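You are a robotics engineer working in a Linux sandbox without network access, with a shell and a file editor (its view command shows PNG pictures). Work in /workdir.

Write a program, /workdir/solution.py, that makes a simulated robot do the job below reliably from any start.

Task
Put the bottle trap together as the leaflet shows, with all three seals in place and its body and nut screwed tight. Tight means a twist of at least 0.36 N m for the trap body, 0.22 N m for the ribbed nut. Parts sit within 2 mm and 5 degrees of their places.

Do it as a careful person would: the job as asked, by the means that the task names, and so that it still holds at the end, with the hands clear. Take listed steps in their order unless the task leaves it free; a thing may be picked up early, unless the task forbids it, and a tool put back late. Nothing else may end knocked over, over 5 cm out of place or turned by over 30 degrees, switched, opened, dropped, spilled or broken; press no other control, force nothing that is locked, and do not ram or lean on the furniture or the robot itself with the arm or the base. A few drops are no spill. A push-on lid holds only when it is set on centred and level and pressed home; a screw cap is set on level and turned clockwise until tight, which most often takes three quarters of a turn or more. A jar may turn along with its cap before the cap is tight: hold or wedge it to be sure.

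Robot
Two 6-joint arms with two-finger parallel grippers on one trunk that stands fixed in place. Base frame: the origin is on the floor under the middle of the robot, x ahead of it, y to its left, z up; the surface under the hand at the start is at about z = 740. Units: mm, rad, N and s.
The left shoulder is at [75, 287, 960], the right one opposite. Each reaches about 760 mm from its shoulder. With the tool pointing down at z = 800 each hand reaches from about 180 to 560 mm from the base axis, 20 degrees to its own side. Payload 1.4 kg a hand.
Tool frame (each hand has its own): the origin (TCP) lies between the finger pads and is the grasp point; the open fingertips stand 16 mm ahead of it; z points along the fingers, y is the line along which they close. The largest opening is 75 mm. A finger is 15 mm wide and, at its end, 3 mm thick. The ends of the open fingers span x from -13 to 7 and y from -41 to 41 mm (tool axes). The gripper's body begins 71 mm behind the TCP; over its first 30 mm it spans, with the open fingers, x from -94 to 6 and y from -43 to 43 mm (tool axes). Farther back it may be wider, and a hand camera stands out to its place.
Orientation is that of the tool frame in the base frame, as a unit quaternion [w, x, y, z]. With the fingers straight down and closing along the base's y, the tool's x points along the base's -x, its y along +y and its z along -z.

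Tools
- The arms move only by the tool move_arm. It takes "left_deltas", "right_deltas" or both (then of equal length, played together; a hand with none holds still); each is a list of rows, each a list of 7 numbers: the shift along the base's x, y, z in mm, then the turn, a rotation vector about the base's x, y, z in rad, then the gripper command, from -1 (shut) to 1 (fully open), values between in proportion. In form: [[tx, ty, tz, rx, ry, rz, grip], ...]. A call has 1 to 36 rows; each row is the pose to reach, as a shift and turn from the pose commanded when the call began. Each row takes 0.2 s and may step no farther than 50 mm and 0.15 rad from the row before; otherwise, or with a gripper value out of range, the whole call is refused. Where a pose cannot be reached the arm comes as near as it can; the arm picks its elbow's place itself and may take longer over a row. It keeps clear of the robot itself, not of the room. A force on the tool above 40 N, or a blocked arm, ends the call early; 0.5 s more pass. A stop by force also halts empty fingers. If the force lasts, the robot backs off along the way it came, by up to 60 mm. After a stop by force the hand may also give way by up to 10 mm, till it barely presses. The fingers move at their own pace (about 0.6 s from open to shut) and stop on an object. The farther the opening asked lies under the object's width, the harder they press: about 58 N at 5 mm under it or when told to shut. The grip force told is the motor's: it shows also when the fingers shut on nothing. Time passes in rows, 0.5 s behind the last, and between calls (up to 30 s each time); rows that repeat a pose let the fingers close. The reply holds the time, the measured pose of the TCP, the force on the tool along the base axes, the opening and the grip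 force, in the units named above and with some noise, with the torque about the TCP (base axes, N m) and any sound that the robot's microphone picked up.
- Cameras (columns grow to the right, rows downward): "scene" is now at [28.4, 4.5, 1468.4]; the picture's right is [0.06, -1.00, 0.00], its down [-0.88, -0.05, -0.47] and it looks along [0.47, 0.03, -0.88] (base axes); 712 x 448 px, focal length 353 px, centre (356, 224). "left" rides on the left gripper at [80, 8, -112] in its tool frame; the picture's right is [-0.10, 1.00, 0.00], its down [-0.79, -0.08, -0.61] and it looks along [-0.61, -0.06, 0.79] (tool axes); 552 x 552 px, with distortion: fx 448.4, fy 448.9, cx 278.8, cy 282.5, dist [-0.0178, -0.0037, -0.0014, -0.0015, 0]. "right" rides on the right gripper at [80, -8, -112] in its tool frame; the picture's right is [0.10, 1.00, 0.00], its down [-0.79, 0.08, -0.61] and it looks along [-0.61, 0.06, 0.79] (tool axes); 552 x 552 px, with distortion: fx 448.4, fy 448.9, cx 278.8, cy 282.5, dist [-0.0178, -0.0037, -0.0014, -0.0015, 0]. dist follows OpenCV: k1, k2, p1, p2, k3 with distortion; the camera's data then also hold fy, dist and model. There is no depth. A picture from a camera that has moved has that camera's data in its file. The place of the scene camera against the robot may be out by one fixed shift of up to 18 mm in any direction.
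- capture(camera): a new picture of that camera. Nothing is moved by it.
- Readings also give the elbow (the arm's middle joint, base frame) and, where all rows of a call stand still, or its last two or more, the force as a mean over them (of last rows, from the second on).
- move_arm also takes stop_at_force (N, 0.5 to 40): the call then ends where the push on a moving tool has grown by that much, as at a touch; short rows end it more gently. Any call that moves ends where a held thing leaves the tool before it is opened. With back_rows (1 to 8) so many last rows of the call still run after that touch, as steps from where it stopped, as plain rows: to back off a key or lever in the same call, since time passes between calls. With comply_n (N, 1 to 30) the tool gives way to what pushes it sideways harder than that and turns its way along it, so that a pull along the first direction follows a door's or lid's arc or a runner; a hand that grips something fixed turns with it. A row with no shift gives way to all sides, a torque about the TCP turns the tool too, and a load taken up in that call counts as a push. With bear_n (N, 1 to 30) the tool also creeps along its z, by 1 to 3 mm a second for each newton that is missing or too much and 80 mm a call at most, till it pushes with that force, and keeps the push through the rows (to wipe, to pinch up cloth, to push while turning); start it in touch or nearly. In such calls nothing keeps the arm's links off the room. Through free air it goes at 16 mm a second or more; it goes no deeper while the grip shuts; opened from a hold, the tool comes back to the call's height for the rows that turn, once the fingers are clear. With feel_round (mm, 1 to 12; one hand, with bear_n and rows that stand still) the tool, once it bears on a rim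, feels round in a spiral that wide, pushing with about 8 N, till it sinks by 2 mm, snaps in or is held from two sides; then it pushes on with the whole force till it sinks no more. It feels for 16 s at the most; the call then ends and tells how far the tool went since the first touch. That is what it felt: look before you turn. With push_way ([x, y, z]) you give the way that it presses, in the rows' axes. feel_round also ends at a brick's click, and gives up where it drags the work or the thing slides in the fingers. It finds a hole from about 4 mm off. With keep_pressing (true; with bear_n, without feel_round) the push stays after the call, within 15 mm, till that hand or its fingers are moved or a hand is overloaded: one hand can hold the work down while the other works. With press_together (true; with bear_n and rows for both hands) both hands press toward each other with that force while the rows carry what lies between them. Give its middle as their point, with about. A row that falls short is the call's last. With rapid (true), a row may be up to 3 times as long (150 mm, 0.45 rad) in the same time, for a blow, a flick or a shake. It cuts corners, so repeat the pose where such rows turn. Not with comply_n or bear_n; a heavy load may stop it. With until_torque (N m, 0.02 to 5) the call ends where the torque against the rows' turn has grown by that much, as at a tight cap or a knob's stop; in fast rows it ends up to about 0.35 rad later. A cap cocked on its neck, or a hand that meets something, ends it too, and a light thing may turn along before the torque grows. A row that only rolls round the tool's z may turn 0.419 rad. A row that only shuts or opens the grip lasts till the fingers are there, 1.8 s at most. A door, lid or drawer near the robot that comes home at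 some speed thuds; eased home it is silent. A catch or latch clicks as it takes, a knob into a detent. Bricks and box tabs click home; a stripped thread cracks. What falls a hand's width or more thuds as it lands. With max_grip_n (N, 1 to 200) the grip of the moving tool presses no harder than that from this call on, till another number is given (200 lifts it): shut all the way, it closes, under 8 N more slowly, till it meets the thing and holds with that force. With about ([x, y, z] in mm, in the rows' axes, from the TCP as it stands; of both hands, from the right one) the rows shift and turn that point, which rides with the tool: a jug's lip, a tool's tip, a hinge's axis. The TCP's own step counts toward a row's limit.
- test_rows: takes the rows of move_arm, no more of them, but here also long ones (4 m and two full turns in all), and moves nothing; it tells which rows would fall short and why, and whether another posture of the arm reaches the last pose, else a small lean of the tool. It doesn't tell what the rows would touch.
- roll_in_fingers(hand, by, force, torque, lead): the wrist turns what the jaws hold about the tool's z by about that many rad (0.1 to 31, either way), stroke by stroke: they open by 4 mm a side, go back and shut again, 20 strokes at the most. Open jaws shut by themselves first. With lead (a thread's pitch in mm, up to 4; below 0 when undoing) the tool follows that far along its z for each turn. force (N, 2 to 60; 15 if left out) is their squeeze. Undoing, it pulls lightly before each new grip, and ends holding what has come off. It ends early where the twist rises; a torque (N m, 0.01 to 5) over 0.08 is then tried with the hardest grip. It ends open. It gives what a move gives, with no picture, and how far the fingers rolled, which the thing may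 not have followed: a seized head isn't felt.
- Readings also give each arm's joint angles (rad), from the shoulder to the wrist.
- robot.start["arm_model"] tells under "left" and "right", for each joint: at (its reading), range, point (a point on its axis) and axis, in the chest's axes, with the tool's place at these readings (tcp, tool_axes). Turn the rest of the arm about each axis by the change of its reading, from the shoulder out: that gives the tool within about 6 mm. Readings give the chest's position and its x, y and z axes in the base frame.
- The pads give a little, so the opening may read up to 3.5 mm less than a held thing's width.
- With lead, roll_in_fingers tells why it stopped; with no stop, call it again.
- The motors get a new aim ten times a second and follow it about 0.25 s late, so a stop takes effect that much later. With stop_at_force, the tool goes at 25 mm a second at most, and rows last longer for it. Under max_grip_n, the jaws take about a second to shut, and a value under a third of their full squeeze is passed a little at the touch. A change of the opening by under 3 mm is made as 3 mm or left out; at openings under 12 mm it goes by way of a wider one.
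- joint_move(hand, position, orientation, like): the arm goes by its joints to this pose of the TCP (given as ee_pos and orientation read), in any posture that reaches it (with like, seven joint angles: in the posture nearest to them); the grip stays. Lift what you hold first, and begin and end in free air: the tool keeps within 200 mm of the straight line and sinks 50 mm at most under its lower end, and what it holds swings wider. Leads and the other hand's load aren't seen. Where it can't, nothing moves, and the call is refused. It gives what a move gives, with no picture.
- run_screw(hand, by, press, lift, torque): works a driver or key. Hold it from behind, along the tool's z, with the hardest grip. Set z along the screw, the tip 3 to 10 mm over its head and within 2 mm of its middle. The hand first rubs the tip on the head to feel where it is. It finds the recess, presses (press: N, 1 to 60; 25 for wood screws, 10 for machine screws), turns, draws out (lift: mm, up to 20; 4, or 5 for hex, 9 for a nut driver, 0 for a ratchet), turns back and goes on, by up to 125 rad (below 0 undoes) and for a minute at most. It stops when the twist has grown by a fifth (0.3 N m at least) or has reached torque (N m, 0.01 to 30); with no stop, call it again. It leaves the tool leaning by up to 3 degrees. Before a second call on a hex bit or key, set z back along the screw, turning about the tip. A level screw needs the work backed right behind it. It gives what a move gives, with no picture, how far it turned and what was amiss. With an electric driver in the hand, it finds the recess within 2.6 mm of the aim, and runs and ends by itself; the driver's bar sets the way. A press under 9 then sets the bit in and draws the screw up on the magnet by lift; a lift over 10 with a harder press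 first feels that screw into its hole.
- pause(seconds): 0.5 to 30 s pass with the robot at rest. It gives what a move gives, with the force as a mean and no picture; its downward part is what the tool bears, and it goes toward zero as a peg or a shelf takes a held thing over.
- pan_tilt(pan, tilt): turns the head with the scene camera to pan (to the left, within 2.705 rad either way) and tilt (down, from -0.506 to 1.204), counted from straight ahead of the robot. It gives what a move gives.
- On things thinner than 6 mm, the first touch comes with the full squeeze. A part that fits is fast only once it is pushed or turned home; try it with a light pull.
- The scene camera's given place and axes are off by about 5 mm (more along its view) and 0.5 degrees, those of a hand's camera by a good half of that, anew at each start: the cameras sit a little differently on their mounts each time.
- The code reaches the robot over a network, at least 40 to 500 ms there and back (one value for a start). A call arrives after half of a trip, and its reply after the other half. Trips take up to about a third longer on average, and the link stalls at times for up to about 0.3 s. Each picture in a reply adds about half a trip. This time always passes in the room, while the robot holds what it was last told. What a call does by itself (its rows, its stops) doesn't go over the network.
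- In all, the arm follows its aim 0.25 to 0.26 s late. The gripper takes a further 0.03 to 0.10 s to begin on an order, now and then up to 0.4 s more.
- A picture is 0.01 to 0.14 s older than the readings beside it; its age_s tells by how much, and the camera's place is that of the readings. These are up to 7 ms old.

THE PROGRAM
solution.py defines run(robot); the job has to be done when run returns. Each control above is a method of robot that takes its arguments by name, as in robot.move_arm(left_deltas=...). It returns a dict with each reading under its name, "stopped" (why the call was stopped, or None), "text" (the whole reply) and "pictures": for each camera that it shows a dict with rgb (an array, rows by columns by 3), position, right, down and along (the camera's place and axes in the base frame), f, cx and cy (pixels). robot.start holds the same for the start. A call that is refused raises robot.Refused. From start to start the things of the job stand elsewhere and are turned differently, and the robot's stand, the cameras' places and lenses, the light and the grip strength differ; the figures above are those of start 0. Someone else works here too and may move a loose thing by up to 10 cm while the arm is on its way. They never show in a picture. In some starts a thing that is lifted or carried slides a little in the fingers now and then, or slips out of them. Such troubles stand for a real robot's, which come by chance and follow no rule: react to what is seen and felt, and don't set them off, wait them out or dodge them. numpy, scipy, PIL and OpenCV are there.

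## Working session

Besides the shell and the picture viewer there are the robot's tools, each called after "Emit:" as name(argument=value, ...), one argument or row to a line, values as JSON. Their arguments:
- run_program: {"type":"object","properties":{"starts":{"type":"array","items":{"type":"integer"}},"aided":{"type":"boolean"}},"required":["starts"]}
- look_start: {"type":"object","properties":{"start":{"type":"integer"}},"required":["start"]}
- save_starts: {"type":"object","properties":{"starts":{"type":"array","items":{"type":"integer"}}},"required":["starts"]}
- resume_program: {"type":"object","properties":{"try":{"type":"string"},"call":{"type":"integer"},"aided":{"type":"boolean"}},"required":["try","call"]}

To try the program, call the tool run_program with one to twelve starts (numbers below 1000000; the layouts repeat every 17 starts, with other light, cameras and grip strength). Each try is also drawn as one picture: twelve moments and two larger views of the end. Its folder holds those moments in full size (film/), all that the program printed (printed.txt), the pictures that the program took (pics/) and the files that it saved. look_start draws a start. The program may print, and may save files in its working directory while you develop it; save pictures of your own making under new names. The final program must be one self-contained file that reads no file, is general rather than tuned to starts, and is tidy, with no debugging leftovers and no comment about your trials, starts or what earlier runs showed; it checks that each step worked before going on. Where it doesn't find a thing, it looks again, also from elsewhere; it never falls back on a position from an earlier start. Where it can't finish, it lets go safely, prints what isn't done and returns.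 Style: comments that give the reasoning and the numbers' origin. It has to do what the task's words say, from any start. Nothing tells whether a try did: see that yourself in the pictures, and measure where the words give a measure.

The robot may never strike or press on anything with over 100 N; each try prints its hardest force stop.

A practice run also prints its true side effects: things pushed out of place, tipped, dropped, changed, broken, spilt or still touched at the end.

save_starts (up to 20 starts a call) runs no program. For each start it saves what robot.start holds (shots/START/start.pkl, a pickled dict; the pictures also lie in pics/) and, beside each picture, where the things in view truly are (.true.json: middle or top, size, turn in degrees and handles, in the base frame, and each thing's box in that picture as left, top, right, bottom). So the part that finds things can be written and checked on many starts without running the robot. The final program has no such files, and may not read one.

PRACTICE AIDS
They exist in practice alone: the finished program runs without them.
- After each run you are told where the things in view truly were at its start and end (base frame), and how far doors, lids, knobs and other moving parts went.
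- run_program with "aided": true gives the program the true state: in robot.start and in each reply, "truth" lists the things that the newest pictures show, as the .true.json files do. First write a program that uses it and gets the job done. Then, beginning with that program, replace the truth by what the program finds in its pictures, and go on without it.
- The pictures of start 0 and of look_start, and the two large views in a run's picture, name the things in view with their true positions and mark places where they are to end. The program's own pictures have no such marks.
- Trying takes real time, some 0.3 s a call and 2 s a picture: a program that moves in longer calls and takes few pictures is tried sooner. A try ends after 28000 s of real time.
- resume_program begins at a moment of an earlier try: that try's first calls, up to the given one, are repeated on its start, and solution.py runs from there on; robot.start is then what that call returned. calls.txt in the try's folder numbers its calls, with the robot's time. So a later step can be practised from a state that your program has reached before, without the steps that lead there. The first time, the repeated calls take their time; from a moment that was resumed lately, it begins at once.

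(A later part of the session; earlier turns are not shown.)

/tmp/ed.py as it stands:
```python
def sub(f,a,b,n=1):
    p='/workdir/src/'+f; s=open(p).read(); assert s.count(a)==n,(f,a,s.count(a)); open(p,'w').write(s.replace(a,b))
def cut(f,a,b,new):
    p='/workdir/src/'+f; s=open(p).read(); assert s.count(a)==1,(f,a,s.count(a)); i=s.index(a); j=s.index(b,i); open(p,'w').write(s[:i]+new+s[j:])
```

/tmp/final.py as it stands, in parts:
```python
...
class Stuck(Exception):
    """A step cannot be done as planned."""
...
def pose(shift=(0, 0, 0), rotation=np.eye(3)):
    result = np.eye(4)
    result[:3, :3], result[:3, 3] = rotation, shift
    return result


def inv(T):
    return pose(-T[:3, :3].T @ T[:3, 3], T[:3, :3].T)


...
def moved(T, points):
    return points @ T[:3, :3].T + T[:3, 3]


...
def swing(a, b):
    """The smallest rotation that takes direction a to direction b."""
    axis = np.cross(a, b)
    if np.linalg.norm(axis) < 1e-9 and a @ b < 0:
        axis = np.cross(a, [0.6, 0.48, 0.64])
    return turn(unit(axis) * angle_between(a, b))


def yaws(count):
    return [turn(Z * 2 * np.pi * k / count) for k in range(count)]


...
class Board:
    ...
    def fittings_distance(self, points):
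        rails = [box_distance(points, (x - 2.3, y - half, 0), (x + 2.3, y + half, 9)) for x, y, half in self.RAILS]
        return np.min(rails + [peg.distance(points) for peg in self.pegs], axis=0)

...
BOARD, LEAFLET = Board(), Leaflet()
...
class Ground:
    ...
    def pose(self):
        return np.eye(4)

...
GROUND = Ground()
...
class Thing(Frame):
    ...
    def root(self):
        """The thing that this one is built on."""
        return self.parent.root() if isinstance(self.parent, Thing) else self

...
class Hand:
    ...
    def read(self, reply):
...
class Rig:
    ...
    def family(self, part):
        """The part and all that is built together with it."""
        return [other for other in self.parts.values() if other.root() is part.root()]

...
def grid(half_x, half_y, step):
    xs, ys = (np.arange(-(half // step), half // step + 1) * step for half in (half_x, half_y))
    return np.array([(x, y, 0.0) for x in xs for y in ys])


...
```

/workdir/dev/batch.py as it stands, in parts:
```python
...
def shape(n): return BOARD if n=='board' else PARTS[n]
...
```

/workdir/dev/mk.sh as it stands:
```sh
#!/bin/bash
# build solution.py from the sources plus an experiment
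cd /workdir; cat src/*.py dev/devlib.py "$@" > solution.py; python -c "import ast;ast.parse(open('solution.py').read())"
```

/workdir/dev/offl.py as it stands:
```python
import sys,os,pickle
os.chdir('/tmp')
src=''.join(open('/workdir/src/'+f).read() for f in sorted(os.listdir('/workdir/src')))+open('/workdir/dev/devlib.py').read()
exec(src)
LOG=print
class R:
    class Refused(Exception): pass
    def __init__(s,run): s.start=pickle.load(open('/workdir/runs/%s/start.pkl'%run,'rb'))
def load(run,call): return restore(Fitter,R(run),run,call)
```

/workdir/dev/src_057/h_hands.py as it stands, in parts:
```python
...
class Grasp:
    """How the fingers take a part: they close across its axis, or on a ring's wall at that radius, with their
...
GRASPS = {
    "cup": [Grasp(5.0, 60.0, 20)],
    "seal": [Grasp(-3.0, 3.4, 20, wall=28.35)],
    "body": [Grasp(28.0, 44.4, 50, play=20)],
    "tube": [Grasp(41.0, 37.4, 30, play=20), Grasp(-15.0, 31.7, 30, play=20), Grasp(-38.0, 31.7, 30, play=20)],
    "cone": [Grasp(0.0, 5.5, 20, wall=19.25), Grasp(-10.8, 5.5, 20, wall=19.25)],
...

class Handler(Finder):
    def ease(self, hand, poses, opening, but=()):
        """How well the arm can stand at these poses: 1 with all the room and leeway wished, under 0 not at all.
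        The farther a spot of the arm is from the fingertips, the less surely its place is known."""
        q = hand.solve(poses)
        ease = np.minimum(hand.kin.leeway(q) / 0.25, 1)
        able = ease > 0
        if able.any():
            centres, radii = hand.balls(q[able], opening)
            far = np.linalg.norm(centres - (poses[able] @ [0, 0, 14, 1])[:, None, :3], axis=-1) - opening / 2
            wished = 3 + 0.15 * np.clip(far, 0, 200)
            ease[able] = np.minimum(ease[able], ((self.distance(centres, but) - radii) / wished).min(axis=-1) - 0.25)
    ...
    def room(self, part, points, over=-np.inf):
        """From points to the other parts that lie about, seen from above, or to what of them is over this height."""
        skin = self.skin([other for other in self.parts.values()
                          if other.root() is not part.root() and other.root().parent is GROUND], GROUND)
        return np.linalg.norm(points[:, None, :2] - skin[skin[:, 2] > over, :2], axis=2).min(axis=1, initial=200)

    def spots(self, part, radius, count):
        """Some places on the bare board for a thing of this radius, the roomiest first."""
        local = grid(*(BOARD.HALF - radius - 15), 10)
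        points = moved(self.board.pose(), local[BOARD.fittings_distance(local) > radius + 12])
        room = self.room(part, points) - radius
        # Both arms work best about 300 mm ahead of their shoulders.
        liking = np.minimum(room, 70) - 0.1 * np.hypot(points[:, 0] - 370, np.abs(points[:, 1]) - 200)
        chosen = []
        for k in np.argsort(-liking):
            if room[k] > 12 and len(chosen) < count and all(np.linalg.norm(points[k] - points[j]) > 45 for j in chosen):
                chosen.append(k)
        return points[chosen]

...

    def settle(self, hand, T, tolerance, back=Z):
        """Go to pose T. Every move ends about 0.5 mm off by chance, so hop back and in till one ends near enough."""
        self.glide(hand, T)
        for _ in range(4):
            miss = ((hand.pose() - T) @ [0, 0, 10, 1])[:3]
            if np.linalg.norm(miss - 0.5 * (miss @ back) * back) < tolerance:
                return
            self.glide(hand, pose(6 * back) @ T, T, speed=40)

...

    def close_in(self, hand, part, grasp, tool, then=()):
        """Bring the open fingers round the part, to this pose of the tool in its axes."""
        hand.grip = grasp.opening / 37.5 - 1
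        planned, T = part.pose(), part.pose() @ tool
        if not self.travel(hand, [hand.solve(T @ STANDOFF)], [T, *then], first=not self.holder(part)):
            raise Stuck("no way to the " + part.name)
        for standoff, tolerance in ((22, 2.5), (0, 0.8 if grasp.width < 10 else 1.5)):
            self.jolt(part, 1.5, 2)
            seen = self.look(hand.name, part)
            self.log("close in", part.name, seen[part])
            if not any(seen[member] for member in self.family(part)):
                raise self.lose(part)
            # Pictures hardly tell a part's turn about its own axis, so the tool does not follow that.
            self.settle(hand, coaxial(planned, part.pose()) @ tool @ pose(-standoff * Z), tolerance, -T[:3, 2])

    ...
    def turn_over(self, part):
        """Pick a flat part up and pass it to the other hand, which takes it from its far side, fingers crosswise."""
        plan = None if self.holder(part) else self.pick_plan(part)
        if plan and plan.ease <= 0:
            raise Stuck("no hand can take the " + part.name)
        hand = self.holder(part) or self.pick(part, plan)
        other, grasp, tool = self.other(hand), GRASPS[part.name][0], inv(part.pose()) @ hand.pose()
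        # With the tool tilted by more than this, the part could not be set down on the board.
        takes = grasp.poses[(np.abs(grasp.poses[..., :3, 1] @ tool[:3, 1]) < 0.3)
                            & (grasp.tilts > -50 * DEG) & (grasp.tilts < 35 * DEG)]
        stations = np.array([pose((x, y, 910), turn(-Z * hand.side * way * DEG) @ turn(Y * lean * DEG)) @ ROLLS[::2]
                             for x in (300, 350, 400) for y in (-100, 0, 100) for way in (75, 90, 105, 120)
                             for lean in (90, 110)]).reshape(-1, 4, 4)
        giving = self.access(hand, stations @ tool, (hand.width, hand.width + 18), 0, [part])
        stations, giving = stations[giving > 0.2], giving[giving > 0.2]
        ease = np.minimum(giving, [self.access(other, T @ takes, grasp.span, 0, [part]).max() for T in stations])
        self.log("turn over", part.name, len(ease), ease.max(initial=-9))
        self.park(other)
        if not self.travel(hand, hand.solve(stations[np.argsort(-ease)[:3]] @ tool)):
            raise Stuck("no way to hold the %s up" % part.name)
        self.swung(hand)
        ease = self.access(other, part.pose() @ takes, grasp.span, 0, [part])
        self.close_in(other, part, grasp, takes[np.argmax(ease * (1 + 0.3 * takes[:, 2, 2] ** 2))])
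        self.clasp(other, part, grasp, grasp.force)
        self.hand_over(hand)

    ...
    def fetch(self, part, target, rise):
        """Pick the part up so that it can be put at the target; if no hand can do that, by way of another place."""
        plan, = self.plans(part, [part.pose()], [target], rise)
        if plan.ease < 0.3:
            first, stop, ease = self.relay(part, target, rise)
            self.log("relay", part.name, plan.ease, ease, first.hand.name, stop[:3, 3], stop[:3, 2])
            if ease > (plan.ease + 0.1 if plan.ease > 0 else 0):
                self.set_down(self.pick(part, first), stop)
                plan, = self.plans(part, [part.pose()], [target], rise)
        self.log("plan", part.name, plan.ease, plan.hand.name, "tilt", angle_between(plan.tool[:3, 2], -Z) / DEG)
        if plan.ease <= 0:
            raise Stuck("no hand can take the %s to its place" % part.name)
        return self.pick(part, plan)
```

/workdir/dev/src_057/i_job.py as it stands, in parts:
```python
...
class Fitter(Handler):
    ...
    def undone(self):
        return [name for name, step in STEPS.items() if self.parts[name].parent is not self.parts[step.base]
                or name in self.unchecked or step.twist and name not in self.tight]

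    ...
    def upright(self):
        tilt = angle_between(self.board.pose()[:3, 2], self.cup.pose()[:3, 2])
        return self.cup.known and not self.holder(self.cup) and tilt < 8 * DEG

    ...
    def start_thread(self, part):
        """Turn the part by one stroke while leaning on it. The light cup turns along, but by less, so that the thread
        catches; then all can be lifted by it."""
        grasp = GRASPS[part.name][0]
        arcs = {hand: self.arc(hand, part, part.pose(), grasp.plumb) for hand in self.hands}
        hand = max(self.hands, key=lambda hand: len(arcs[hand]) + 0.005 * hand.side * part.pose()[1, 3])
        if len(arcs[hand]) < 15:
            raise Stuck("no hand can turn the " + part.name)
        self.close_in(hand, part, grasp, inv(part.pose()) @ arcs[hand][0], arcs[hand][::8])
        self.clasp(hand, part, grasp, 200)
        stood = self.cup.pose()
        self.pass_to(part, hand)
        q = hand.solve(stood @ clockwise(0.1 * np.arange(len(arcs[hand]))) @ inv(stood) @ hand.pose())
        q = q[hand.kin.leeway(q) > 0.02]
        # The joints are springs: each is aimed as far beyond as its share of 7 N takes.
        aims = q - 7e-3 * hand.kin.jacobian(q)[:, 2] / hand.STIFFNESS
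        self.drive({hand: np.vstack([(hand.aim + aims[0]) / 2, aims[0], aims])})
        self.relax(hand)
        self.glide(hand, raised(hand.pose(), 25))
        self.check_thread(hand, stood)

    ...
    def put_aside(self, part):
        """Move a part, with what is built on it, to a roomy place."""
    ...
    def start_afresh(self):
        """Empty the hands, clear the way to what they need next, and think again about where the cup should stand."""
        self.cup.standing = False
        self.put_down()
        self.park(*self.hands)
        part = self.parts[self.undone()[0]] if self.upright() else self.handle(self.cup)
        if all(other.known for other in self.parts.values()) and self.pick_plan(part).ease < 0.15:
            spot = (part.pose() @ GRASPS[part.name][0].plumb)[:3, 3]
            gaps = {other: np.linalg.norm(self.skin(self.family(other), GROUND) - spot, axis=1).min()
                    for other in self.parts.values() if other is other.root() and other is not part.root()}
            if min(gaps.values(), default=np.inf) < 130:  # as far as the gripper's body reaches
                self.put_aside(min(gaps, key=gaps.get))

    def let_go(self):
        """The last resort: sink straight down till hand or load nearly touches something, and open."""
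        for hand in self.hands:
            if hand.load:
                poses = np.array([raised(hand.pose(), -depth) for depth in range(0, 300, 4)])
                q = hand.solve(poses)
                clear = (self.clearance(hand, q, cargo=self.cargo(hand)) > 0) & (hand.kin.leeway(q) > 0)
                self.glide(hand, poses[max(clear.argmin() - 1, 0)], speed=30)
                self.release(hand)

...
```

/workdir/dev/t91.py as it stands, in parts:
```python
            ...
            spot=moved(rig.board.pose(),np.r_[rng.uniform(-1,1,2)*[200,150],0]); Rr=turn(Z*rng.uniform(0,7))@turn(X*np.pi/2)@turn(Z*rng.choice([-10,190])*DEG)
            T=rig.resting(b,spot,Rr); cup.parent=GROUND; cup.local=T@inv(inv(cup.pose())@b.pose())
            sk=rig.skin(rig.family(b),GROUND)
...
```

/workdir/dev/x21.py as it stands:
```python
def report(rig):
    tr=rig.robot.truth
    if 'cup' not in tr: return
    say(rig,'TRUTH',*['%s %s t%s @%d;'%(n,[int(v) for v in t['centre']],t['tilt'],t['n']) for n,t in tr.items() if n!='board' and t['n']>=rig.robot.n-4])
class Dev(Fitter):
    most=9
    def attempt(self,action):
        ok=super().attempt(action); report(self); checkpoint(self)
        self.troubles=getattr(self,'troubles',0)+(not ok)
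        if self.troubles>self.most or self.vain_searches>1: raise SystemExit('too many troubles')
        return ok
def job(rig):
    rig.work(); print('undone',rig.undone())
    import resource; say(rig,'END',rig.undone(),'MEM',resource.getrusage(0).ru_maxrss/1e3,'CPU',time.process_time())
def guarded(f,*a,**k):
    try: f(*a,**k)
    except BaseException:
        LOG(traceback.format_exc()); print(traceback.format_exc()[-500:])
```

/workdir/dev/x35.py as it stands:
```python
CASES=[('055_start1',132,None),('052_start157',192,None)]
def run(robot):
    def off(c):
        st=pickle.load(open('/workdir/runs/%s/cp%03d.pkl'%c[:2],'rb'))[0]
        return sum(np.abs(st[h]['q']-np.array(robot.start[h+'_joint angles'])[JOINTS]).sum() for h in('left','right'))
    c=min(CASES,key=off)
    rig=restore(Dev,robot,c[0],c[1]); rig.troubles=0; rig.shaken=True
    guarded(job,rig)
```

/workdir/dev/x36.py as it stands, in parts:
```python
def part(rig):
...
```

```bash
cd /workdir; cat > /tmp/e1.py <<'EOF'
exec(open('/tmp/ed.py').read())
sub('h_hands.py','''    "body": [Grasp(28.0, 44.4, 50, play=20)],''','''    "body": [Grasp(28.0, 44.4, 50, play=20), Grasp(-41.0, 60.0, 50, play=20)],''')
cut('h_hands.py','    def spots(self, part, radius, count):','    def settle(','''    def margin(self, part, points):
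        """From points to the nearest of the board's edges, its fittings and the other parts, seen from above."""
        local = moved(inv(self.board.pose()), points) * [1, 1, 0]
        return np.min([(BOARD.HALF - np.abs(local[:, :2])).min(axis=1) - 3, BOARD.fittings_distance(local),
                       self.room(part, points)], axis=0)

    def spots(self, part, radius, count):
        """Some places on the bare board for a thing of this radius, the roomiest first."""
        points = moved(self.board.pose(), grid(*BOARD.HALF, 10))
        points = points[self.margin(part, points) > radius + 12]
        # Both arms work best about 300 mm ahead of their shoulders.
        liking = (np.minimum(self.room(part, points) - radius, 70)
                  - 0.1 * np.hypot(points[:, 0] - 370, np.abs(points[:, 1]) - 200))
        chosen = []
        for point in points[np.argsort(-liking)]:
            if len(chosen) < count and all(np.linalg.norm(point - other) > 45 for other in chosen):
                chosen.append(point)
        return chosen

    def stops(self, part, standing, lying=0):
        """Poses in which the part could be left on the board, at so many places standing and so many lying."""
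        skin = self.skin(self.family(part), part)
        stops = [pose(spot - skin[:, 2].min() * Z) for spot in self.spots(part, 32, standing)]
        if part.shape.half > 20:  # long enough to lie still on its side
            now = part.pose()[:3, :3]
            flat = swing(now[:, 2], now[:, 2] * [1, 1, 0] + 0.01 * X) @ now
            middle = (skin[:, 2].min() + skin[:, 2].max()) / 2
            laid = [pose(spot - (skin @ flat[2]).min() * Z, R @ flat) @ pose(-middle * Z)
                    for spot in self.spots(part, 45, lying) for R in yaws(8)]
            stops += [T for T in laid if self.margin(part, moved(T, skin)).min() > 10]
        if not stops:
            raise Stuck("no room on the board for the " + part.name)
        return np.array(stops)

''')
# blocked
sub('h_hands.py','''class Handler(Finder):
''','''class Handler(Finder):
    blocked = None  # the part at which no hand could get

''')
sub('h_hands.py','''    def close_in(self, hand''','''    def hindered(self, part):
        self.blocked = part
        return Stuck("no hand can take the %s as it should" % part.name)

    def close_in(self, hand''')
sub('h_hands.py','''            raise Stuck("no hand can take the " + part.name)''','''            raise self.hindered(part)''')
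sub('h_hands.py','''            raise Stuck("no hand can take the %s to its place" % part.name)''','''            raise self.hindered(part)''')
sub('i_job.py','''            raise Stuck("no hand can turn the " + part.name)''','''            raise self.hindered(part)''')
cut('i_job.py','''        part = self.parts[self.undone()[0]] if self.upright()''','    def let_go(','''        part, self.blocked = self.blocked, None
        if part and all(other.known for other in self.parts.values()):
            spot = (part.pose() @ GRASPS[part.name][0].plumb)[:3, 3]
            gaps = {other: np.linalg.norm(self.skin(self.family(other), GROUND) - spot, axis=1).min()
                    for other in self.parts.values() if other is other.root() and other is not part.root()}
            if min(gaps.values(), default=np.inf) < 130:  # as far as the gripper's body reaches
                self.put_aside(min(gaps, key=gaps.get))

''')
EOF
python /tmp/e1.py; grep -n "resting\|spots(" src/*.py; python dev/final.py /tmp/final.py
sed -i 's/T=rig.resting(b,spot,Rr);/T=pose(spot-(rig.skin(rig.family(b),b)@Rr[2]).min()*Z,Rr);/' dev/t91.py;  timeout 550 python dev/t91.py 60
```

```text
src/h_hands.py:121:    def spots(self, part, radius, count):
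src/h_hands.py:137:        stops = [pose(spot - skin[:, 2].min() * Z) for spot in self.spots(part, 32, standing)]
src/h_hands.py:143:                    for spot in self.spots(part, 45, lying) for R in yaws(8)]
unused in edges {'step'}
unused in edges {'step', 'eye'}
unused in edges {'step', 'eye'}
2479 lines; over 120: []
059_start157 [608.  210.7 779.7] [-0.5  0.9] direct -1.00 relay 0.33 pick 0.33 10 2.3s
059_start157 [316.8 184.5 779.7] [-1.   0.2] direct -1.00 relay 1.00 pick 1.00 10 2.4s
059_start157 [545.5 180.8 779.7] [ 1.  -0.1] direct -1.00 relay 1.00 pick 1.00 10 2.8s
059_start157 [13475348.9 55686423.1 15983900.5] [-216.  -878.2] direct -5.97 relay -5.97 pick -5.97 6 2.6s
059_start157 [4.1e+49 1.1e+49 1.2e+49] [-7.5e+23 -2.0e+23] direct -5.97 relay -5.97 pick -5.97 6 2.9s
059_start157 [1.2e+193 1.0e+193 4.4e+192] [-3.6e+95 -3.1e+95] direct -5.97 relay -5.97 pick -5.97 6 3.1s
numpy/linalg/_linalg.py:2828: RuntimeWarning: overflow encountered in multiply
  s = (x.conj() * x).real
numpy/linalg/_linalg.py:2792: RuntimeWarning: overflow encountered in dot
  sqnorm = x.dot(x)
<string>:125: RuntimeWarning: overflow encountered in square
<string>:619: RuntimeWarning: overflow encountered in square
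<string>:87: RuntimeWarning: overflow encountered in square
<string>:39: RuntimeWarning: overflow encountered in matmul
<string>:910: RuntimeWarning: overflow encountered in matmul
<string>:910: RuntimeWarning: invalid value encountered in matmul
/workdir/dev/t91.py:11: RuntimeWarning: overflow encountered in matmul
  T=pose(spot-(rig.skin(rig.family(b),b)@Rr[2]).min()*Z,Rr); cup.parent=GROUND; cup.local=T@inv(inv(cup.pose())@b.pose())
/workdir/dev/t91.py:11: RuntimeWarning: invalid value encountered in matmul
  T=pose(spot-(rig.skin(rig.family(b),b)@Rr[2]).min()*Z,Rr); cup.parent=GROUND; cup.local=T@inv(inv(cup.pose())@b.pose())
```

```bash
cd /workdir; sed -i 's/cup.local=T@inv(inv(cup.pose())@b.pose())/cup.local=T@inv(b.local)/' dev/t91.py;  timeout 570 python dev/t91.py 70
```

```text
059_start157 [608.  210.7 779.7] [-0.5  0.9] direct -1.00 relay 0.33 pick 0.33 10 3.6s
059_start157 [316.8 184.5 779.7] [-1.   0.2] direct -1.00 relay 1.00 pick 1.00 10 3.0s
059_start157 [545.5 180.8 779.7] [ 1.  -0.1] direct -1.00 relay 1.00 pick 1.00 10 3.3s
059_start157 [466.1 253.6 779.7] [ 1.  -0.1] direct 0.11 relay 1.00 pick 1.00 10 3.8s
059_start157 [538.2 229.9 779.7] [ 1.  -0.3] direct -1.00 relay 0.51 pick 1.00 10 4.1s
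059_start157 [567.6 184.8 779.7] [0.4 0.9] direct -1.00 relay 0.93 pick 1.00 9 4.0s
059_start157 [548.6 163.8 779.7] [1.  0.2] direct -1.00 relay 1.00 pick 1.00 11 3.5s
059_start157 [608.2 245.  779.7] [-0.6  0.8] direct -1.00 relay 1.00 pick 1.00 10 3.4s
059_start157 [532.9 222.4 779.7] [0.9 0.4] direct -1.00 relay 0.31 pick 1.00 9 3.5s
059_start157 [498.9 244.8 779.7] [1.  0.2] direct -1.00 relay 0.31 pick 1.00 10 3.5s
057_start1 [224.2 -23.7 780.1] [-1.   0.3] direct -1.00 relay 0.70 pick 1.00 10 2.6s
057_start1 [261.9 135.4 779.7] [-0.8  0.6] direct -1.00 relay 0.27 pick 1.00 10 3.5s
057_start1 [273.   61.3 780.1] [-0.5 -0.9] direct 0.23 relay 0.64 pick 1.00 10 3.9s
057_start1 [ 246.1 -134.1  779.7] [-0.6 -0.8] direct -1.00 relay 0.12 pick 0.50 9 3.3s
057_start1 [ 413.8 -188.3  779.7] [ 0.9 -0.4] direct -1.00 relay -1.00 pick 1.00 11 3.4s
057_start1 [ 503.2 -134.2  780.1] [ 1.  -0.2] direct 0.14 relay 1.00 pick 1.00 11 3.9s
057_start1 [323.9 133.6 779.7] [-1.   0.2] direct 0.14 relay 0.39 pick 1.00 9 3.9s
057_start1 [ 268.4 -223.5  779.7] [-0.9  0.4] direct -1.00 relay 0.19 pick 1.00 11 3.8s
057_start1 [476.7  74.  780. ] [1.  0.3] direct -1.00 relay 0.61 pick 1.00 10 3.9s
057_start1 [ 444.8 -201.3  780.1] [-1.  -0.3] direct -1.00 relay 0.26 pick 0.98 10 3.4s
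057_start1 [264.5 159.8 779.7] [-0.7 -0.7] direct -1.00 relay 0.66 pick 1.00 10 3.3s
057_start1 [455.8  41.6 779.7] [ 1.  -0.1] direct 0.14 relay 1.00 pick 1.00 11 4.0s
057_start1 [228.7 153.8 779.7] [-0.9 -0.5] direct -1.00 relay 0.12 pick 0.96 9 3.1s
057_start1 [ 304.1 -104.3  779.7] [-0.9  0.4] direct -1.00 relay 0.84 pick 1.00 11 3.8s
057_start1 [ 440.2 -179.2  779.7] [ 0.9 -0.3] direct 0.23 relay 0.23 pick 1.00 12 3.2s
057_start1 [ 301.  -159.1  779.7] [-1.   0.3] direct -1.00 relay 0.66 pick 1.00 9 3.0s
057_start1 [237.2 -43.2 780.1] [-0.5  0.9] direct -1.00 relay 0.78 pick 1.00 12 3.3s
057_start1 [ 285.3 -204.1  779.7] [-0.9 -0.4] direct -1.00 relay 0.62 pick 1.00 11 4.0s
n 140 fail 0.007142857142857143
```

```bash
cd /workdir; dev/mk.sh dev/x21.py dev/x35.py
```

```text
(no output)
```

Emit:
resume_program(
  try="052_start157",
  call=192,
  aided=true,
)

```text
start 157: the program ran to its end; ended at 1124 s after 373 calls; force stops 0; side effects: none; picture: runs/060_start157/film.png
truly, at the start (base frame, mm): trap cup middle [513.0, 58.0, 777.0], turned -72.0 degrees; cup seal middle [410.0, 199.0, 761.0], turned -94.0 degrees; dip tube middle [583.0, 277.0, 798.0], turned -157.0 degrees; cone washer middle [394.0, -21.0, 763.0], turned -94.0 degrees; inlet pipe middle [360.0, 66.0, 791.0], turned -160.0 degrees; flat washer middle [387.0, -110.0, 761.0], turned -94.0 degrees; trap body middle [391.0, 322.0, 776.0], turned 107.0 degrees; ribbed nut middle [316.0, -46.0, 759.0], turned 156.0 degrees; trap parts board middle [451.0, 81.0, 752.0], turned -94.0 degrees
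truly, at the end (base frame, mm): trap cup middle [460.0, 94.0, 777.0], turned 123.0 degrees; cone washer middle [460.0, 93.0, 877.0], turned -120.0 degrees; inlet pipe middle [460.0, 93.0, 906.0], turned 116.0 degrees; flat washer middle [461.0, 93.0, 944.0], turned -53.0 degrees; trap body middle [451.0, 84.0, 836.0], turned -132.0 degrees; ribbed nut middle [460.0, 94.0, 875.0], turned 72.0 degrees; trap parts board middle [451.0, 81.0, 752.0], turned -94.0 degrees
Mishap: a part slipped out of the fingers
undone []
```

```bash
cd /workdir; grep -v "CHECKP\|\] \(looks\|end\|align\|wind\|second\|outlet\) \|TEXT.*torque" runs/060_start157/log.txt | awk '!/snapshot/ || ++n<12' | cut -c1-220 | head -60
```

```text
[193 394/2] site [451.7 135.1 777. ] [108.6] [182.5] 2 18 -5.22
[193 394/4] relay body -1.0 1.0 left [432.9 293.5 779.7] [-0.7  0.7  0. ]
[195 401/8] close in body 0.57
[197 403/11] close in body 0.51
[201 411/15] clasp body 58.3 53.0
[203 412/19] held body [-0.1  0.4 -0.5  0.3 -0.   0.9]
[203 412/19] carry body 1.0
[211 425/34] set down body 0.56 [ 1.3 -0.1 -1.  -0.2  0.5  2. ]
[211 425/34] plan body 1.0 left tilt 45.0
[213 428/37] close in body 0.61
[215 431/39] close in body 0.63
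[217 435/42] clasp body 43.7 52.2
[219 436/46] held body [-0.  -1.3 -0.4 -0.4  0.4  0.5]
[219 436/46] carry body 1.0
[227 450/62] set down body 0.62 [  1.5  -0.6   0.8   0.   -0.1 131.2]
[227 450/62] TRUTH cup [446, 131, 777] t0 @227; seal [447, 132, 794] t0 @227; tube [583, 277, 798] t0 @227; cone [394, -21, 763] t0 @227; pipe [299, 71, 765] t92 @227; washer [387, -110, 761] t0 @227; body [438, 141, 842
[229 458/67] close in body 0.68
[231 461/69] close in body 0.64
[233 465/72] clasp body 43.4 53.0
[239 483/98] lifted body 0.7 22.26 -1.01
[239 483/98] TRUTH cup [443, 138, 798] t1 @239; seal [442, 137, 815] t1 @239; tube [583, 277, 798] t0 @239; cone [394, -21, 763] t0 @239; pipe [299, 71, 765] t92 @239; washer [387, -110, 761] t0 @239; body [441, 124, 863
[241 497/115] station [419.1 -76.4 931.9] [-0.4  0.8  0.5] 1.6
[243 500/120] close in cup 0.8
[245 503/124] close in cup 0.77
[247 507/128] clasp cup 54.6 52.3
[256 536/176] clasp body 44.0 53.5
[265 564/259] clasp body 43.7 53.0
[273 584/324] tight body [ 0.3 -0.2 59.6]
[274 584/326] wide body 0.59 0.62 [-0.3  0.4 -1.  -2.3 -1.5 -0.4]
[275 584/332] home body [-0.   0.  58.5]
[275 584/332] TRUTH cup [409, -74, 923] t60 @275; seal [402, -61, 931] t60 @275; cone [394, -21, 763] t0 @275; pipe [299, 71, 765] t92 @275; washer [387, -110, 761] t0 @275; body [376, -27, 944] t60 @275; nut [316, -46, 
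[275 584/337] site [442.  135.4 777. ] [105.8] [188.9] 2 18 6.28
[275 584/337] carry body 0.96
[283 603/378] set down body 0.62 [ -2.4  -0.1   1.3  -0.1  -0.7 167. ]
[283 603/378] TRUTH cup [432, 132, 777] t0 @283; seal [431, 132, 794] t0 @283; cone [394, -21, 763] t0 @283; pipe [299, 71, 765] t92 @283; washer [387, -110, 761] t0 @283; body [419, 135, 836] t0 @283; nut [316, -46, 759
[283 603/379] plan tube 1.0 left tilt 30.0
[285 608/384] close in tube 0.69
[287 611/388] close in tube 0.65
[289 615/392] clasp tube 36.3 31.2
[291 617/398] held tube [-0.4 -0.3 -1.1 -0.1 -0.2 -4.7]
[291 617/398] carry tube 1.0
[306 642/440] lower tube 81.5 [-0.4 -0.5 82. ] [ 7.  -3.1  2.3]
[313 650/456] lower tube 65.2 [-0.4 -0.8 66.2] [-0.8  0.5  0.4]
[314 653/462] lower tube -1.06 [0.5 0.4 0.1] [-0.6 -0.1  0.8]
[319 658/470] seat tube 0.53 [-2.   2.6  4.6] [-2.8  1.8]
[319 658/470] TRUTH cup [432, 132, 777] t0 @319; seal [431, 132, 794] t0 @319; tube [432, 131, 825] t0 @319; cone [394, -21, 763] t0 @319; pipe [299, 71, 765] t92 @319; washer [387, -110, 761] t0 @319; body [419, 135, 83
[319 658/471] plan cone 1.0 left tilt 15.0
[322 668/479] close in cone 0.92
[324 670/483] close in cone 0.92
[330 681/493] clasp cone 5.9 23.2
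[332 683/498] held cone [ 0.3 -2.   2.4  0.4  1.9  0.6]
[332 683/498] carry cone 1.0
[357 717/558] lower cone 45.13 [ 0.4 -0.4 46. ] [ 0.2 -0.2  0.4]
[361 722/565] clings cone 0.08
[363 722/568] seat cone 0.94 [0.5 0.  0.2] [-0.  -0.2]
[363 722/568] TRUTH cup [432, 132, 777] t0 @363; seal [431, 132, 794] t0 @363; tube [432, 131, 825] t0 @363; cone [431, 132, 877] t0 @363; pipe [299, 71, 765] t92 @363; washer [387, -110, 761] t0 @363; body [419, 135, 83
[363 722/569] plan nut 1.0 left tilt 15.0
[366 730/577] close in nut 0.65
[368 733/580] close in nut 0.63
[370 737/584] clasp nut 53.3 26.3
```

```bash
cd /workdir; cp -r src dev/src_060; cat dev/x33.py; dev/mk.sh dev/x21.py dev/x33.py
```

```text
class Dropper(Dev):
    """lets parts fall now and then"""
    most=10; chance=0.007; left=2; rng=None
    def drive(self,aims,**o):
        if self.rng is None: self.rng=np.random.default_rng(int(abs(self.robot.start['left_ft_force'][0]*100+self.robot.start['left_ee_pos'][0]*1000)))
        held=[h for h in self.hands if h.load]
        if len(held)==1 and held[0] in aims and held[0].load.root().parent is held[0] and self.left and not o and len(aims[held[0]])>3 and held[0].holds():
            h=held[0]
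            if self.rng.random()<self.chance*len(aims[h])*(1.6 if len(aims[h])>6 else 0.3)*(2 if h.load.name in('cone','washer','nut','pipe','tube') else 0.7):
                self.left-=1; rows=aims[h]; k=int(self.rng.integers(3,len(rows)+1))
                self.robot.inject=(h.name,(h.width+14)/37.5-1)
                self.log('INJECT',h.load.name,k,len(rows),h.load.pose()[:3,3],h.load.pose()[:3,2])
                Dev.drive(self,{h:np.vstack([rows[:min(k,34)],rows[min(k,34)-1]])}); self.robot.inject=None
                return Dev.drive(self,{h:h.aim[None]})
        return Dev.drive(self,aims,**o)
class Injector(Recorder):
    inject=None
    def move_arm(s,**kw):
        if s.inject:
            for row in kw[s.inject[0]+'_deltas'][-3:]: row[6]=min(1,s.inject[1])
        try: return Recorder.__getattr__(s,'move_arm')(**kw)
        finally: s.inject=None
Recorder_=Recorder
def run(robot):
    pickle.dump(dict(robot.start),open('start.pkl','wb'))
    guarded(job,Dropper(Injector(robot,1100)))
```

Emit:
run_program(
  starts=[171,172,173,174,175,176,177,178,179],
  aided=true,
)

```text
start 171: the program ran to its end; ended at 733 s after 341 calls; force stops 0; side effects: none; picture: runs/061_start171/film.png
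truly, at the start (base frame, mm): trap cup middle [474.0, -28.0, 777.0], turned -57.0 degrees; cup seal middle [283.0, 85.0, 761.0], turned -84.0 degrees; dip tube middle [234.0, -38.0, 798.0], turned 170.0 degrees; cone washer middle [307.0, -134.0, 763.0], turned -84.0 degrees; inlet pipe middle [436.0, -248.0, 791.0], turned -157.0 degrees; flat washer middle [317.0, -224.0, 761.0], turned -84.0 degrees; trap body middle [404.0, 124.0, 779.0], turned -63.0 degrees; ribbed nut middle [264.0, -293.0, 759.0], turned 14.0 degrees; trap parts board middle [345.0, -24.0, 752.0], turned -84.0 degrees; trap leaflet middle [673.0, -15.0, 873.0], turned -83.0 degrees
truly, at the end (base frame, mm): trap cup middle [351.0, -5.0, 777.0], turned -64.0 degrees; cup seal middle [351.0, -6.0, 794.0], turned -20.0 degrees; dip tube middle [351.0, -5.0, 825.0], turned -162.0 degrees; cone washer middle [352.0, -8.0, 880.0], turned 68.0 degrees; inlet pipe middle [436.0, -248.0, 791.0], turned -157.0 degrees; flat washer middle [317.0, -224.0, 761.0], turned -84.0 degrees; trap body middle [361.0, -14.0, 836.0], turned -46.0 degrees; ribbed nut middle [264.0, -293.0, 759.0], turned 14.0 degrees; trap parts board middle [345.0, -24.0, 752.0], turned -84.0 degrees; trap leaflet middle [673.0, -15.0, 873.0], turned -83.0 degrees; red tape gun middle [340.0, 694.0, 769.0], turned 10.0 degrees
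Mishap: a part slipped out of the fingers
Mishap: a part slipped out of the fingers
Mishap: a part slipped out of the fingers
Mishap: the cone could not be centred
Mishap: the cone has swung in the fingers
Mishap: the cone has swung in the fingers
Mishap: no way to take the cone to its place
Mishap: no way to take the cone to its place
Mishap: no way to take the cone to its place
Mishap: no way to take the cone to its place
Mishap: no way to take the cone to its place
n.py", line 2607, in job
    rig.work(); print('undone',rig.undone())
    ~~~~~~~~^^
  File "solution.py", line 2501, in work
    in_a_row = 0 if self.attempt(self.advance) else in_a_row + 1
                    ~~~~~~~~~~~~^^^^^^^^^^^^^^
  File "solution.py", line 2604, in attempt
    if self.troubles>self.most or self.vain_searches>1: raise SystemExit('too many troubles')
                                                        ^^^^^^^^^^^^^^^^^^^^^^^^^^^^^^^^^^^^^
SystemExit: too many troubles

start 172: the program ran to its end; ended at 870 s after 422 calls; force stops 0; side effects: none; picture: runs/061_start172/film.png
truly, at the start (base frame, mm): trap cup middle [295.0, 143.0, 777.0], turned -113.0 degrees; cup seal middle [317.0, 254.0, 761.0], turned -96.0 degrees; dip tube middle [405.0, 174.0, 798.0], turned 169.0 degrees; cone washer middle [294.0, 35.0, 763.0], turned -96.0 degrees; inlet pipe middle [392.0, -137.0, 791.0], turned 28.0 degrees; flat washer middle [285.0, -54.0, 761.0], turned -96.0 degrees; trap body middle [491.0, 130.0, 773.0], turned -67.0 degrees; ribbed nut middle [370.0, 330.0, 759.0], turned -31.0 degrees; trap parts board middle [355.0, 135.0, 752.0], turned -96.0 degrees; trap leaflet middle [683.0, 98.0, 873.0], turned -83.0 degrees
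truly, at the end (base frame, mm): trap cup middle [417.0, -20.0, 777.0], turned -152.0 degrees; cup seal middle [416.0, -19.0, 794.0], turned 71.0 degrees; cone washer middle [417.0, -20.0, 877.0], turned 121.0 degrees; inlet pipe middle [417.0, -20.0, 906.0], turned 71.0 degrees; flat washer middle [418.0, -20.0, 944.0], turned -52.0 degrees; trap body middle [410.0, -31.0, 836.0], turned -119.0 degrees; ribbed nut middle [417.0, -20.0, 875.0], turned 5.0 degrees; trap parts board middle [355.0, 135.0, 752.0], turned -96.0 degrees
Mishap: a part slipped out of the fingers
Mishap: a part slipped out of the fingers
Mishap: a part slipped out of the fingers
undone []

start 173: the program ran to its end; ended at 964 s after 516 calls; force stops 0; side effects: none; picture: runs/061_start173/film.png
truly, at the start (base frame, mm): trap cup middle [441.0, 15.0, 777.0], turned 102.0 degrees; cup seal middle [346.0, 175.0, 761.0], turned -90.0 degrees; dip tube middle [580.0, 266.0, 757.0], turned -88.0 degrees; cone washer middle [346.0, -45.0, 763.0], turned -90.0 degrees; inlet pipe middle [204.0, -35.0, 755.0], turned 90.0 degrees; flat washer middle [346.0, -135.0, 761.0], turned -90.0 degrees; trap body middle [544.0, 108.0, 773.0], turned -18.0 degrees; ribbed nut middle [529.0, 15.0, 759.0], turned 58.0 degrees; trap parts board middle [396.0, 60.0, 752.0], turned -90.0 degrees; trap leaflet middle [717.0, 108.0, 873.0], turned -94.0 degrees
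truly, at the end (base frame, mm): trap cup middle [395.0, 30.0, 777.0], turned 65.0 degrees; cup seal middle [395.0, 31.0, 794.0], turned -105.0 degrees; inlet pipe middle [395.0, 30.0, 906.0], turned 107.0 degrees; flat washer middle [394.0, 31.0, 944.0], turned -54.0 degrees; trap body middle [388.0, 42.0, 836.0], turned 122.0 degrees; ribbed nut middle [395.0, 30.0, 875.0], turned 101.0 degrees; trap parts board middle [396.0, 60.0, 752.0], turned -90.0 degrees
Mishap: a part slipped out of the fingers
Mishap: a part slipped out of the fingers
undone []

start 174: the program ran to its end; ended at 654 s after 302 calls; force stops 0; side effects: trap cone is still touched; picture: runs/061_start174/film.png
truly, at the start (base frame, mm): trap cup middle [513.0, 58.0, 777.0], turned -72.0 degrees; cup seal middle [410.0, 199.0, 761.0], turned -94.0 degrees; dip tube middle [583.0, 277.0, 798.0], turned -157.0 degrees; cone washer middle [394.0, -20.0, 763.0], turned -94.0 degrees; inlet pipe middle [360.0, 66.0, 791.0], turned -160.0 degrees; flat washer middle [388.0, -110.0, 761.0], turned -94.0 degrees; trap body middle [391.0, 322.0, 776.0], turned 107.0 degrees; ribbed nut middle [316.0, -46.0, 759.0], turned 156.0 degrees; trap parts board middle [451.0, 81.0, 752.0], turned -94.0 degrees
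truly, at the end (base frame, mm): trap cup middle [432.0, 265.0, 777.0], turned -153.0 degrees; cup seal middle [432.0, 265.0, 794.0], turned -118.0 degrees; cone washer middle [295.0, 108.0, 906.0], turned 171.0 degrees; inlet pipe middle [360.0, 66.0, 791.0], turned -160.0 degrees; flat washer middle [388.0, -110.0, 761.0], turned -94.0 degrees; trap body middle [445.0, 265.0, 836.0], turned 0.0 degrees; ribbed nut middle [316.0, -46.0, 759.0], turned 156.0 degrees; trap parts board middle [451.0, 81.0, 752.0], turned -94.0 degrees
Mishap: a part slipped out of the fingers
Mishap: the cone is not where it was
Mishap: the cone is not where it was
Mishap: the cone is not where it was
Mishap: an arm fell short
Mishap: no way to take the cone to its place
Mishap: no way to take the cone to its place
Mishap: no way to take the cone to its place
Mishap: no way to take the cone to its place
Mishap: no way to take the cone to its place
Mishap: no way to take the cone to its place
n.py", line 2607, in job
    rig.work(); print('undone',rig.undone())
    ~~~~~~~~^^
  File "solution.py", line 2501, in work
    in_a_row = 0 if self.attempt(self.advance) else in_a_row + 1
                    ~~~~~~~~~~~~^^^^^^^^^^^^^^
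  File "solution.py", line 2604, in attempt
    if self.troubles>self.most or self.vain_searches>1: raise SystemExit('too many troubles')
                                                        ^^^^^^^^^^^^^^^^^^^^^^^^^^^^^^^^^^^^^
SystemExit: too many troubles

start 175: the program ran to its end; ended at 1012 s after 511 calls; force stops 0; side effects: none; picture: runs/061_start175/film.png
truly, at the start (base frame, mm): trap cup middle [516.0, -108.0, 777.0], turned 129.0 degrees; cup seal middle [356.0, 74.0, 761.0], turned -87.0 degrees; dip tube middle [473.0, 304.0, 757.0], turned 3.0 degrees; cone washer middle [366.0, -146.0, 763.0], turned -87.0 degrees; inlet pipe middle [322.0, -51.0, 791.0], turned 99.0 degrees; flat washer middle [370.0, -236.0, 761.0], turned -87.0 degrees; trap body middle [480.0, 129.0, 777.0], turned -89.0 degrees; ribbed nut middle [510.0, -272.0, 759.0], turned -132.0 degrees; trap parts board middle [411.0, -39.0, 752.0], turned -87.0 degrees
truly, at the end (base frame, mm): trap cup middle [378.0, 7.0, 777.0], turned -9.0 degrees; cup seal middle [378.0, 8.0, 794.0], turned 161.0 degrees; inlet pipe middle [377.0, 7.0, 906.0], turned 136.0 degrees; flat washer middle [377.0, 7.0, 944.0], turned -118.0 degrees; trap body middle [379.0, 21.0, 836.0], turned 86.0 degrees; ribbed nut middle [378.0, 7.0, 875.0], turned -64.0 degrees; trap parts board middle [411.0, -39.0, 752.0], turned -87.0 degrees
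Mishap: a part slipped out of the fingers
Mishap: a part slipped out of the fingers
undone []

start 176: the program ran to its end; ended at 983 s after 480 calls; force stops 0; side effects: none; picture: runs/061_start176/film.png
truly, at the start (base frame, mm): trap cup middle [468.0, 1.0, 777.0], turned 92.0 degrees; cup seal middle [404.0, 85.0, 761.0], turned -93.0 degrees; cone washer middle [394.0, -134.0, 763.0], turned -93.0 degrees; inlet pipe middle [323.0, -19.0, 791.0], turned -172.0 degrees; flat washer middle [390.0, -224.0, 761.0], turned -93.0 degrees; trap body middle [538.0, 268.0, 770.0], turned 147.0 degrees; ribbed nut middle [592.0, 1.0, 758.0], turned -165.0 degrees; trap parts board middle [449.0, -32.0, 752.0], turned -93.0 degrees
truly, at the end (base frame, mm): trap cup middle [422.0, 20.0, 777.0], turned -60.0 degrees; cup seal middle [421.0, 21.0, 794.0], turned 52.0 degrees; inlet pipe middle [422.0, 21.0, 906.0], turned -140.0 degrees; flat washer middle [421.0, 21.0, 944.0], turned -120.0 degrees; trap body middle [434.0, 26.0, 836.0], turned 24.0 degrees; ribbed nut middle [422.0, 21.0, 875.0], turned 167.0 degrees; trap parts board middle [449.0, -32.0, 752.0], turned -93.0 degrees
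Mishap: a part slipped out of the fingers
Mishap: the nut is not where it was
undone []

start 177: the program ran to its end; ended at 867 s after 447 calls; force stops 0; side effects: none; picture: runs/061_start177/film.png
truly, at the start (base frame, mm): trap cup middle [548.0, 112.0, 774.0], turned -171.0 degrees; cup seal middle [349.0, 74.0, 761.0], turned -92.0 degrees; dip tube middle [208.0, -95.0, 755.0], turned -81.0 degrees; cone washer middle [342.0, -146.0, 763.0], turned -92.0 degrees; inlet pipe middle [444.0, 8.0, 791.0], turned 50.0 degrees; flat washer middle [339.0, -235.0, 761.0], turned -92.0 degrees; trap body middle [471.0, 225.0, 775.0], turned 20.0 degrees; ribbed nut middle [535.0, -89.0, 758.0], turned -38.0 degrees; trap parts board middle [395.0, -42.0, 752.0], turned -92.0 degrees
truly, at the end (base frame, mm): trap cup middle [377.0, 10.0, 777.0], turned 38.0 degrees; cup seal middle [377.0, 11.0, 794.0], turned 45.0 degrees; inlet pipe middle [377.0, 11.0, 906.0], turned 74.0 degrees; flat washer middle [377.0, 10.0, 944.0], turned -136.0 degrees; trap body middle [372.0, -2.0, 836.0], turned -113.0 degrees; ribbed nut middle [377.0, 10.0, 875.0], turned 32.0 degrees; trap parts board middle [395.0, -42.0, 752.0], turned -92.0 degrees
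Mishap: a part slipped out of the fingers
undone []

start 178: the program ran to its end; ended at 967 s after 484 calls; force stops 0; side effects: none; picture: runs/061_start178/film.png
truly, at the start (base frame, mm): trap cup middle [406.0, 152.0, 777.0], turned -68.0 degrees; cup seal middle [284.0, 5.0, 761.0], turned -90.0 degrees; dip tube middle [212.0, -100.0, 798.0], turned 176.0 degrees; cone washer middle [284.0, -215.0, 763.0], turned -90.0 degrees; inlet pipe middle [206.0, -242.0, 791.0], turned -5.0 degrees; flat washer middle [284.0, -305.0, 761.0], turned -90.0 degrees; trap body middle [471.0, -53.0, 775.0], turned -118.0 degrees; ribbed nut middle [418.0, -184.0, 759.0], turned 122.0 degrees; trap parts board middle [334.0, -110.0, 752.0], turned -90.0 degrees; trap leaflet middle [649.0, -115.0, 873.0], turned -91.0 degrees
truly, at the end (base frame, mm): trap cup middle [341.0, -46.0, 777.0], turned -129.0 degrees; cup seal middle [342.0, -46.0, 794.0], turned -15.0 degrees; inlet pipe middle [341.0, -45.0, 906.0], turned -60.0 degrees; flat washer middle [340.0, -44.0, 944.0], turned -139.0 degrees; trap body middle [351.0, -36.0, 836.0], turned 46.0 degrees; ribbed nut middle [341.0, -45.0, 875.0], turned -160.0 degrees; trap parts board middle [334.0, -110.0, 752.0], turned -90.0 degrees; red tape gun middle [340.0, 644.0, 769.0], turned 10.0 degrees
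Mishap: a part slipped out of the fingers
Mishap: the pipe does not go in
undone []

start 179: the program ran to its end; ended at 821 s after 437 calls; force stops 0; side effects: none; picture: runs/061_start179/film.png
truly, at the start (base frame, mm): trap cup middle [518.0, 172.0, 777.0], turned 156.0 degrees; cup seal middle [370.0, 85.0, 761.0], turned -84.0 degrees; dip tube middle [399.0, 20.0, 798.0], turned -100.0 degrees; cone washer middle [392.0, -134.0, 763.0], turned -84.0 degrees; inlet pipe middle [524.0, -272.0, 791.0], turned -16.0 degrees; flat washer middle [400.0, -224.0, 761.0], turned -84.0 degrees; trap body middle [380.0, 222.0, 776.0], turned 126.0 degrees; ribbed nut middle [560.0, -89.0, 759.0], turned 81.0 degrees; trap parts board middle [431.0, -25.0, 752.0], turned -84.0 degrees
truly, at the end (base frame, mm): trap cup middle [383.0, 23.0, 777.0], turned -87.0 degrees; cup seal middle [384.0, 24.0, 794.0], turned -20.0 degrees; inlet pipe middle [383.0, 23.0, 906.0], turned 18.0 degrees; flat washer middle [383.0, 23.0, 944.0], turned -122.0 degrees; trap body middle [371.0, 19.0, 836.0], turned -160.0 degrees; ribbed nut middle [383.0, 23.0, 875.0], turned -23.0 degrees; trap parts board middle [431.0, -25.0, 752.0], turned -84.0 degrees
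Mishap: a part slipped out of the fingers
undone []
```

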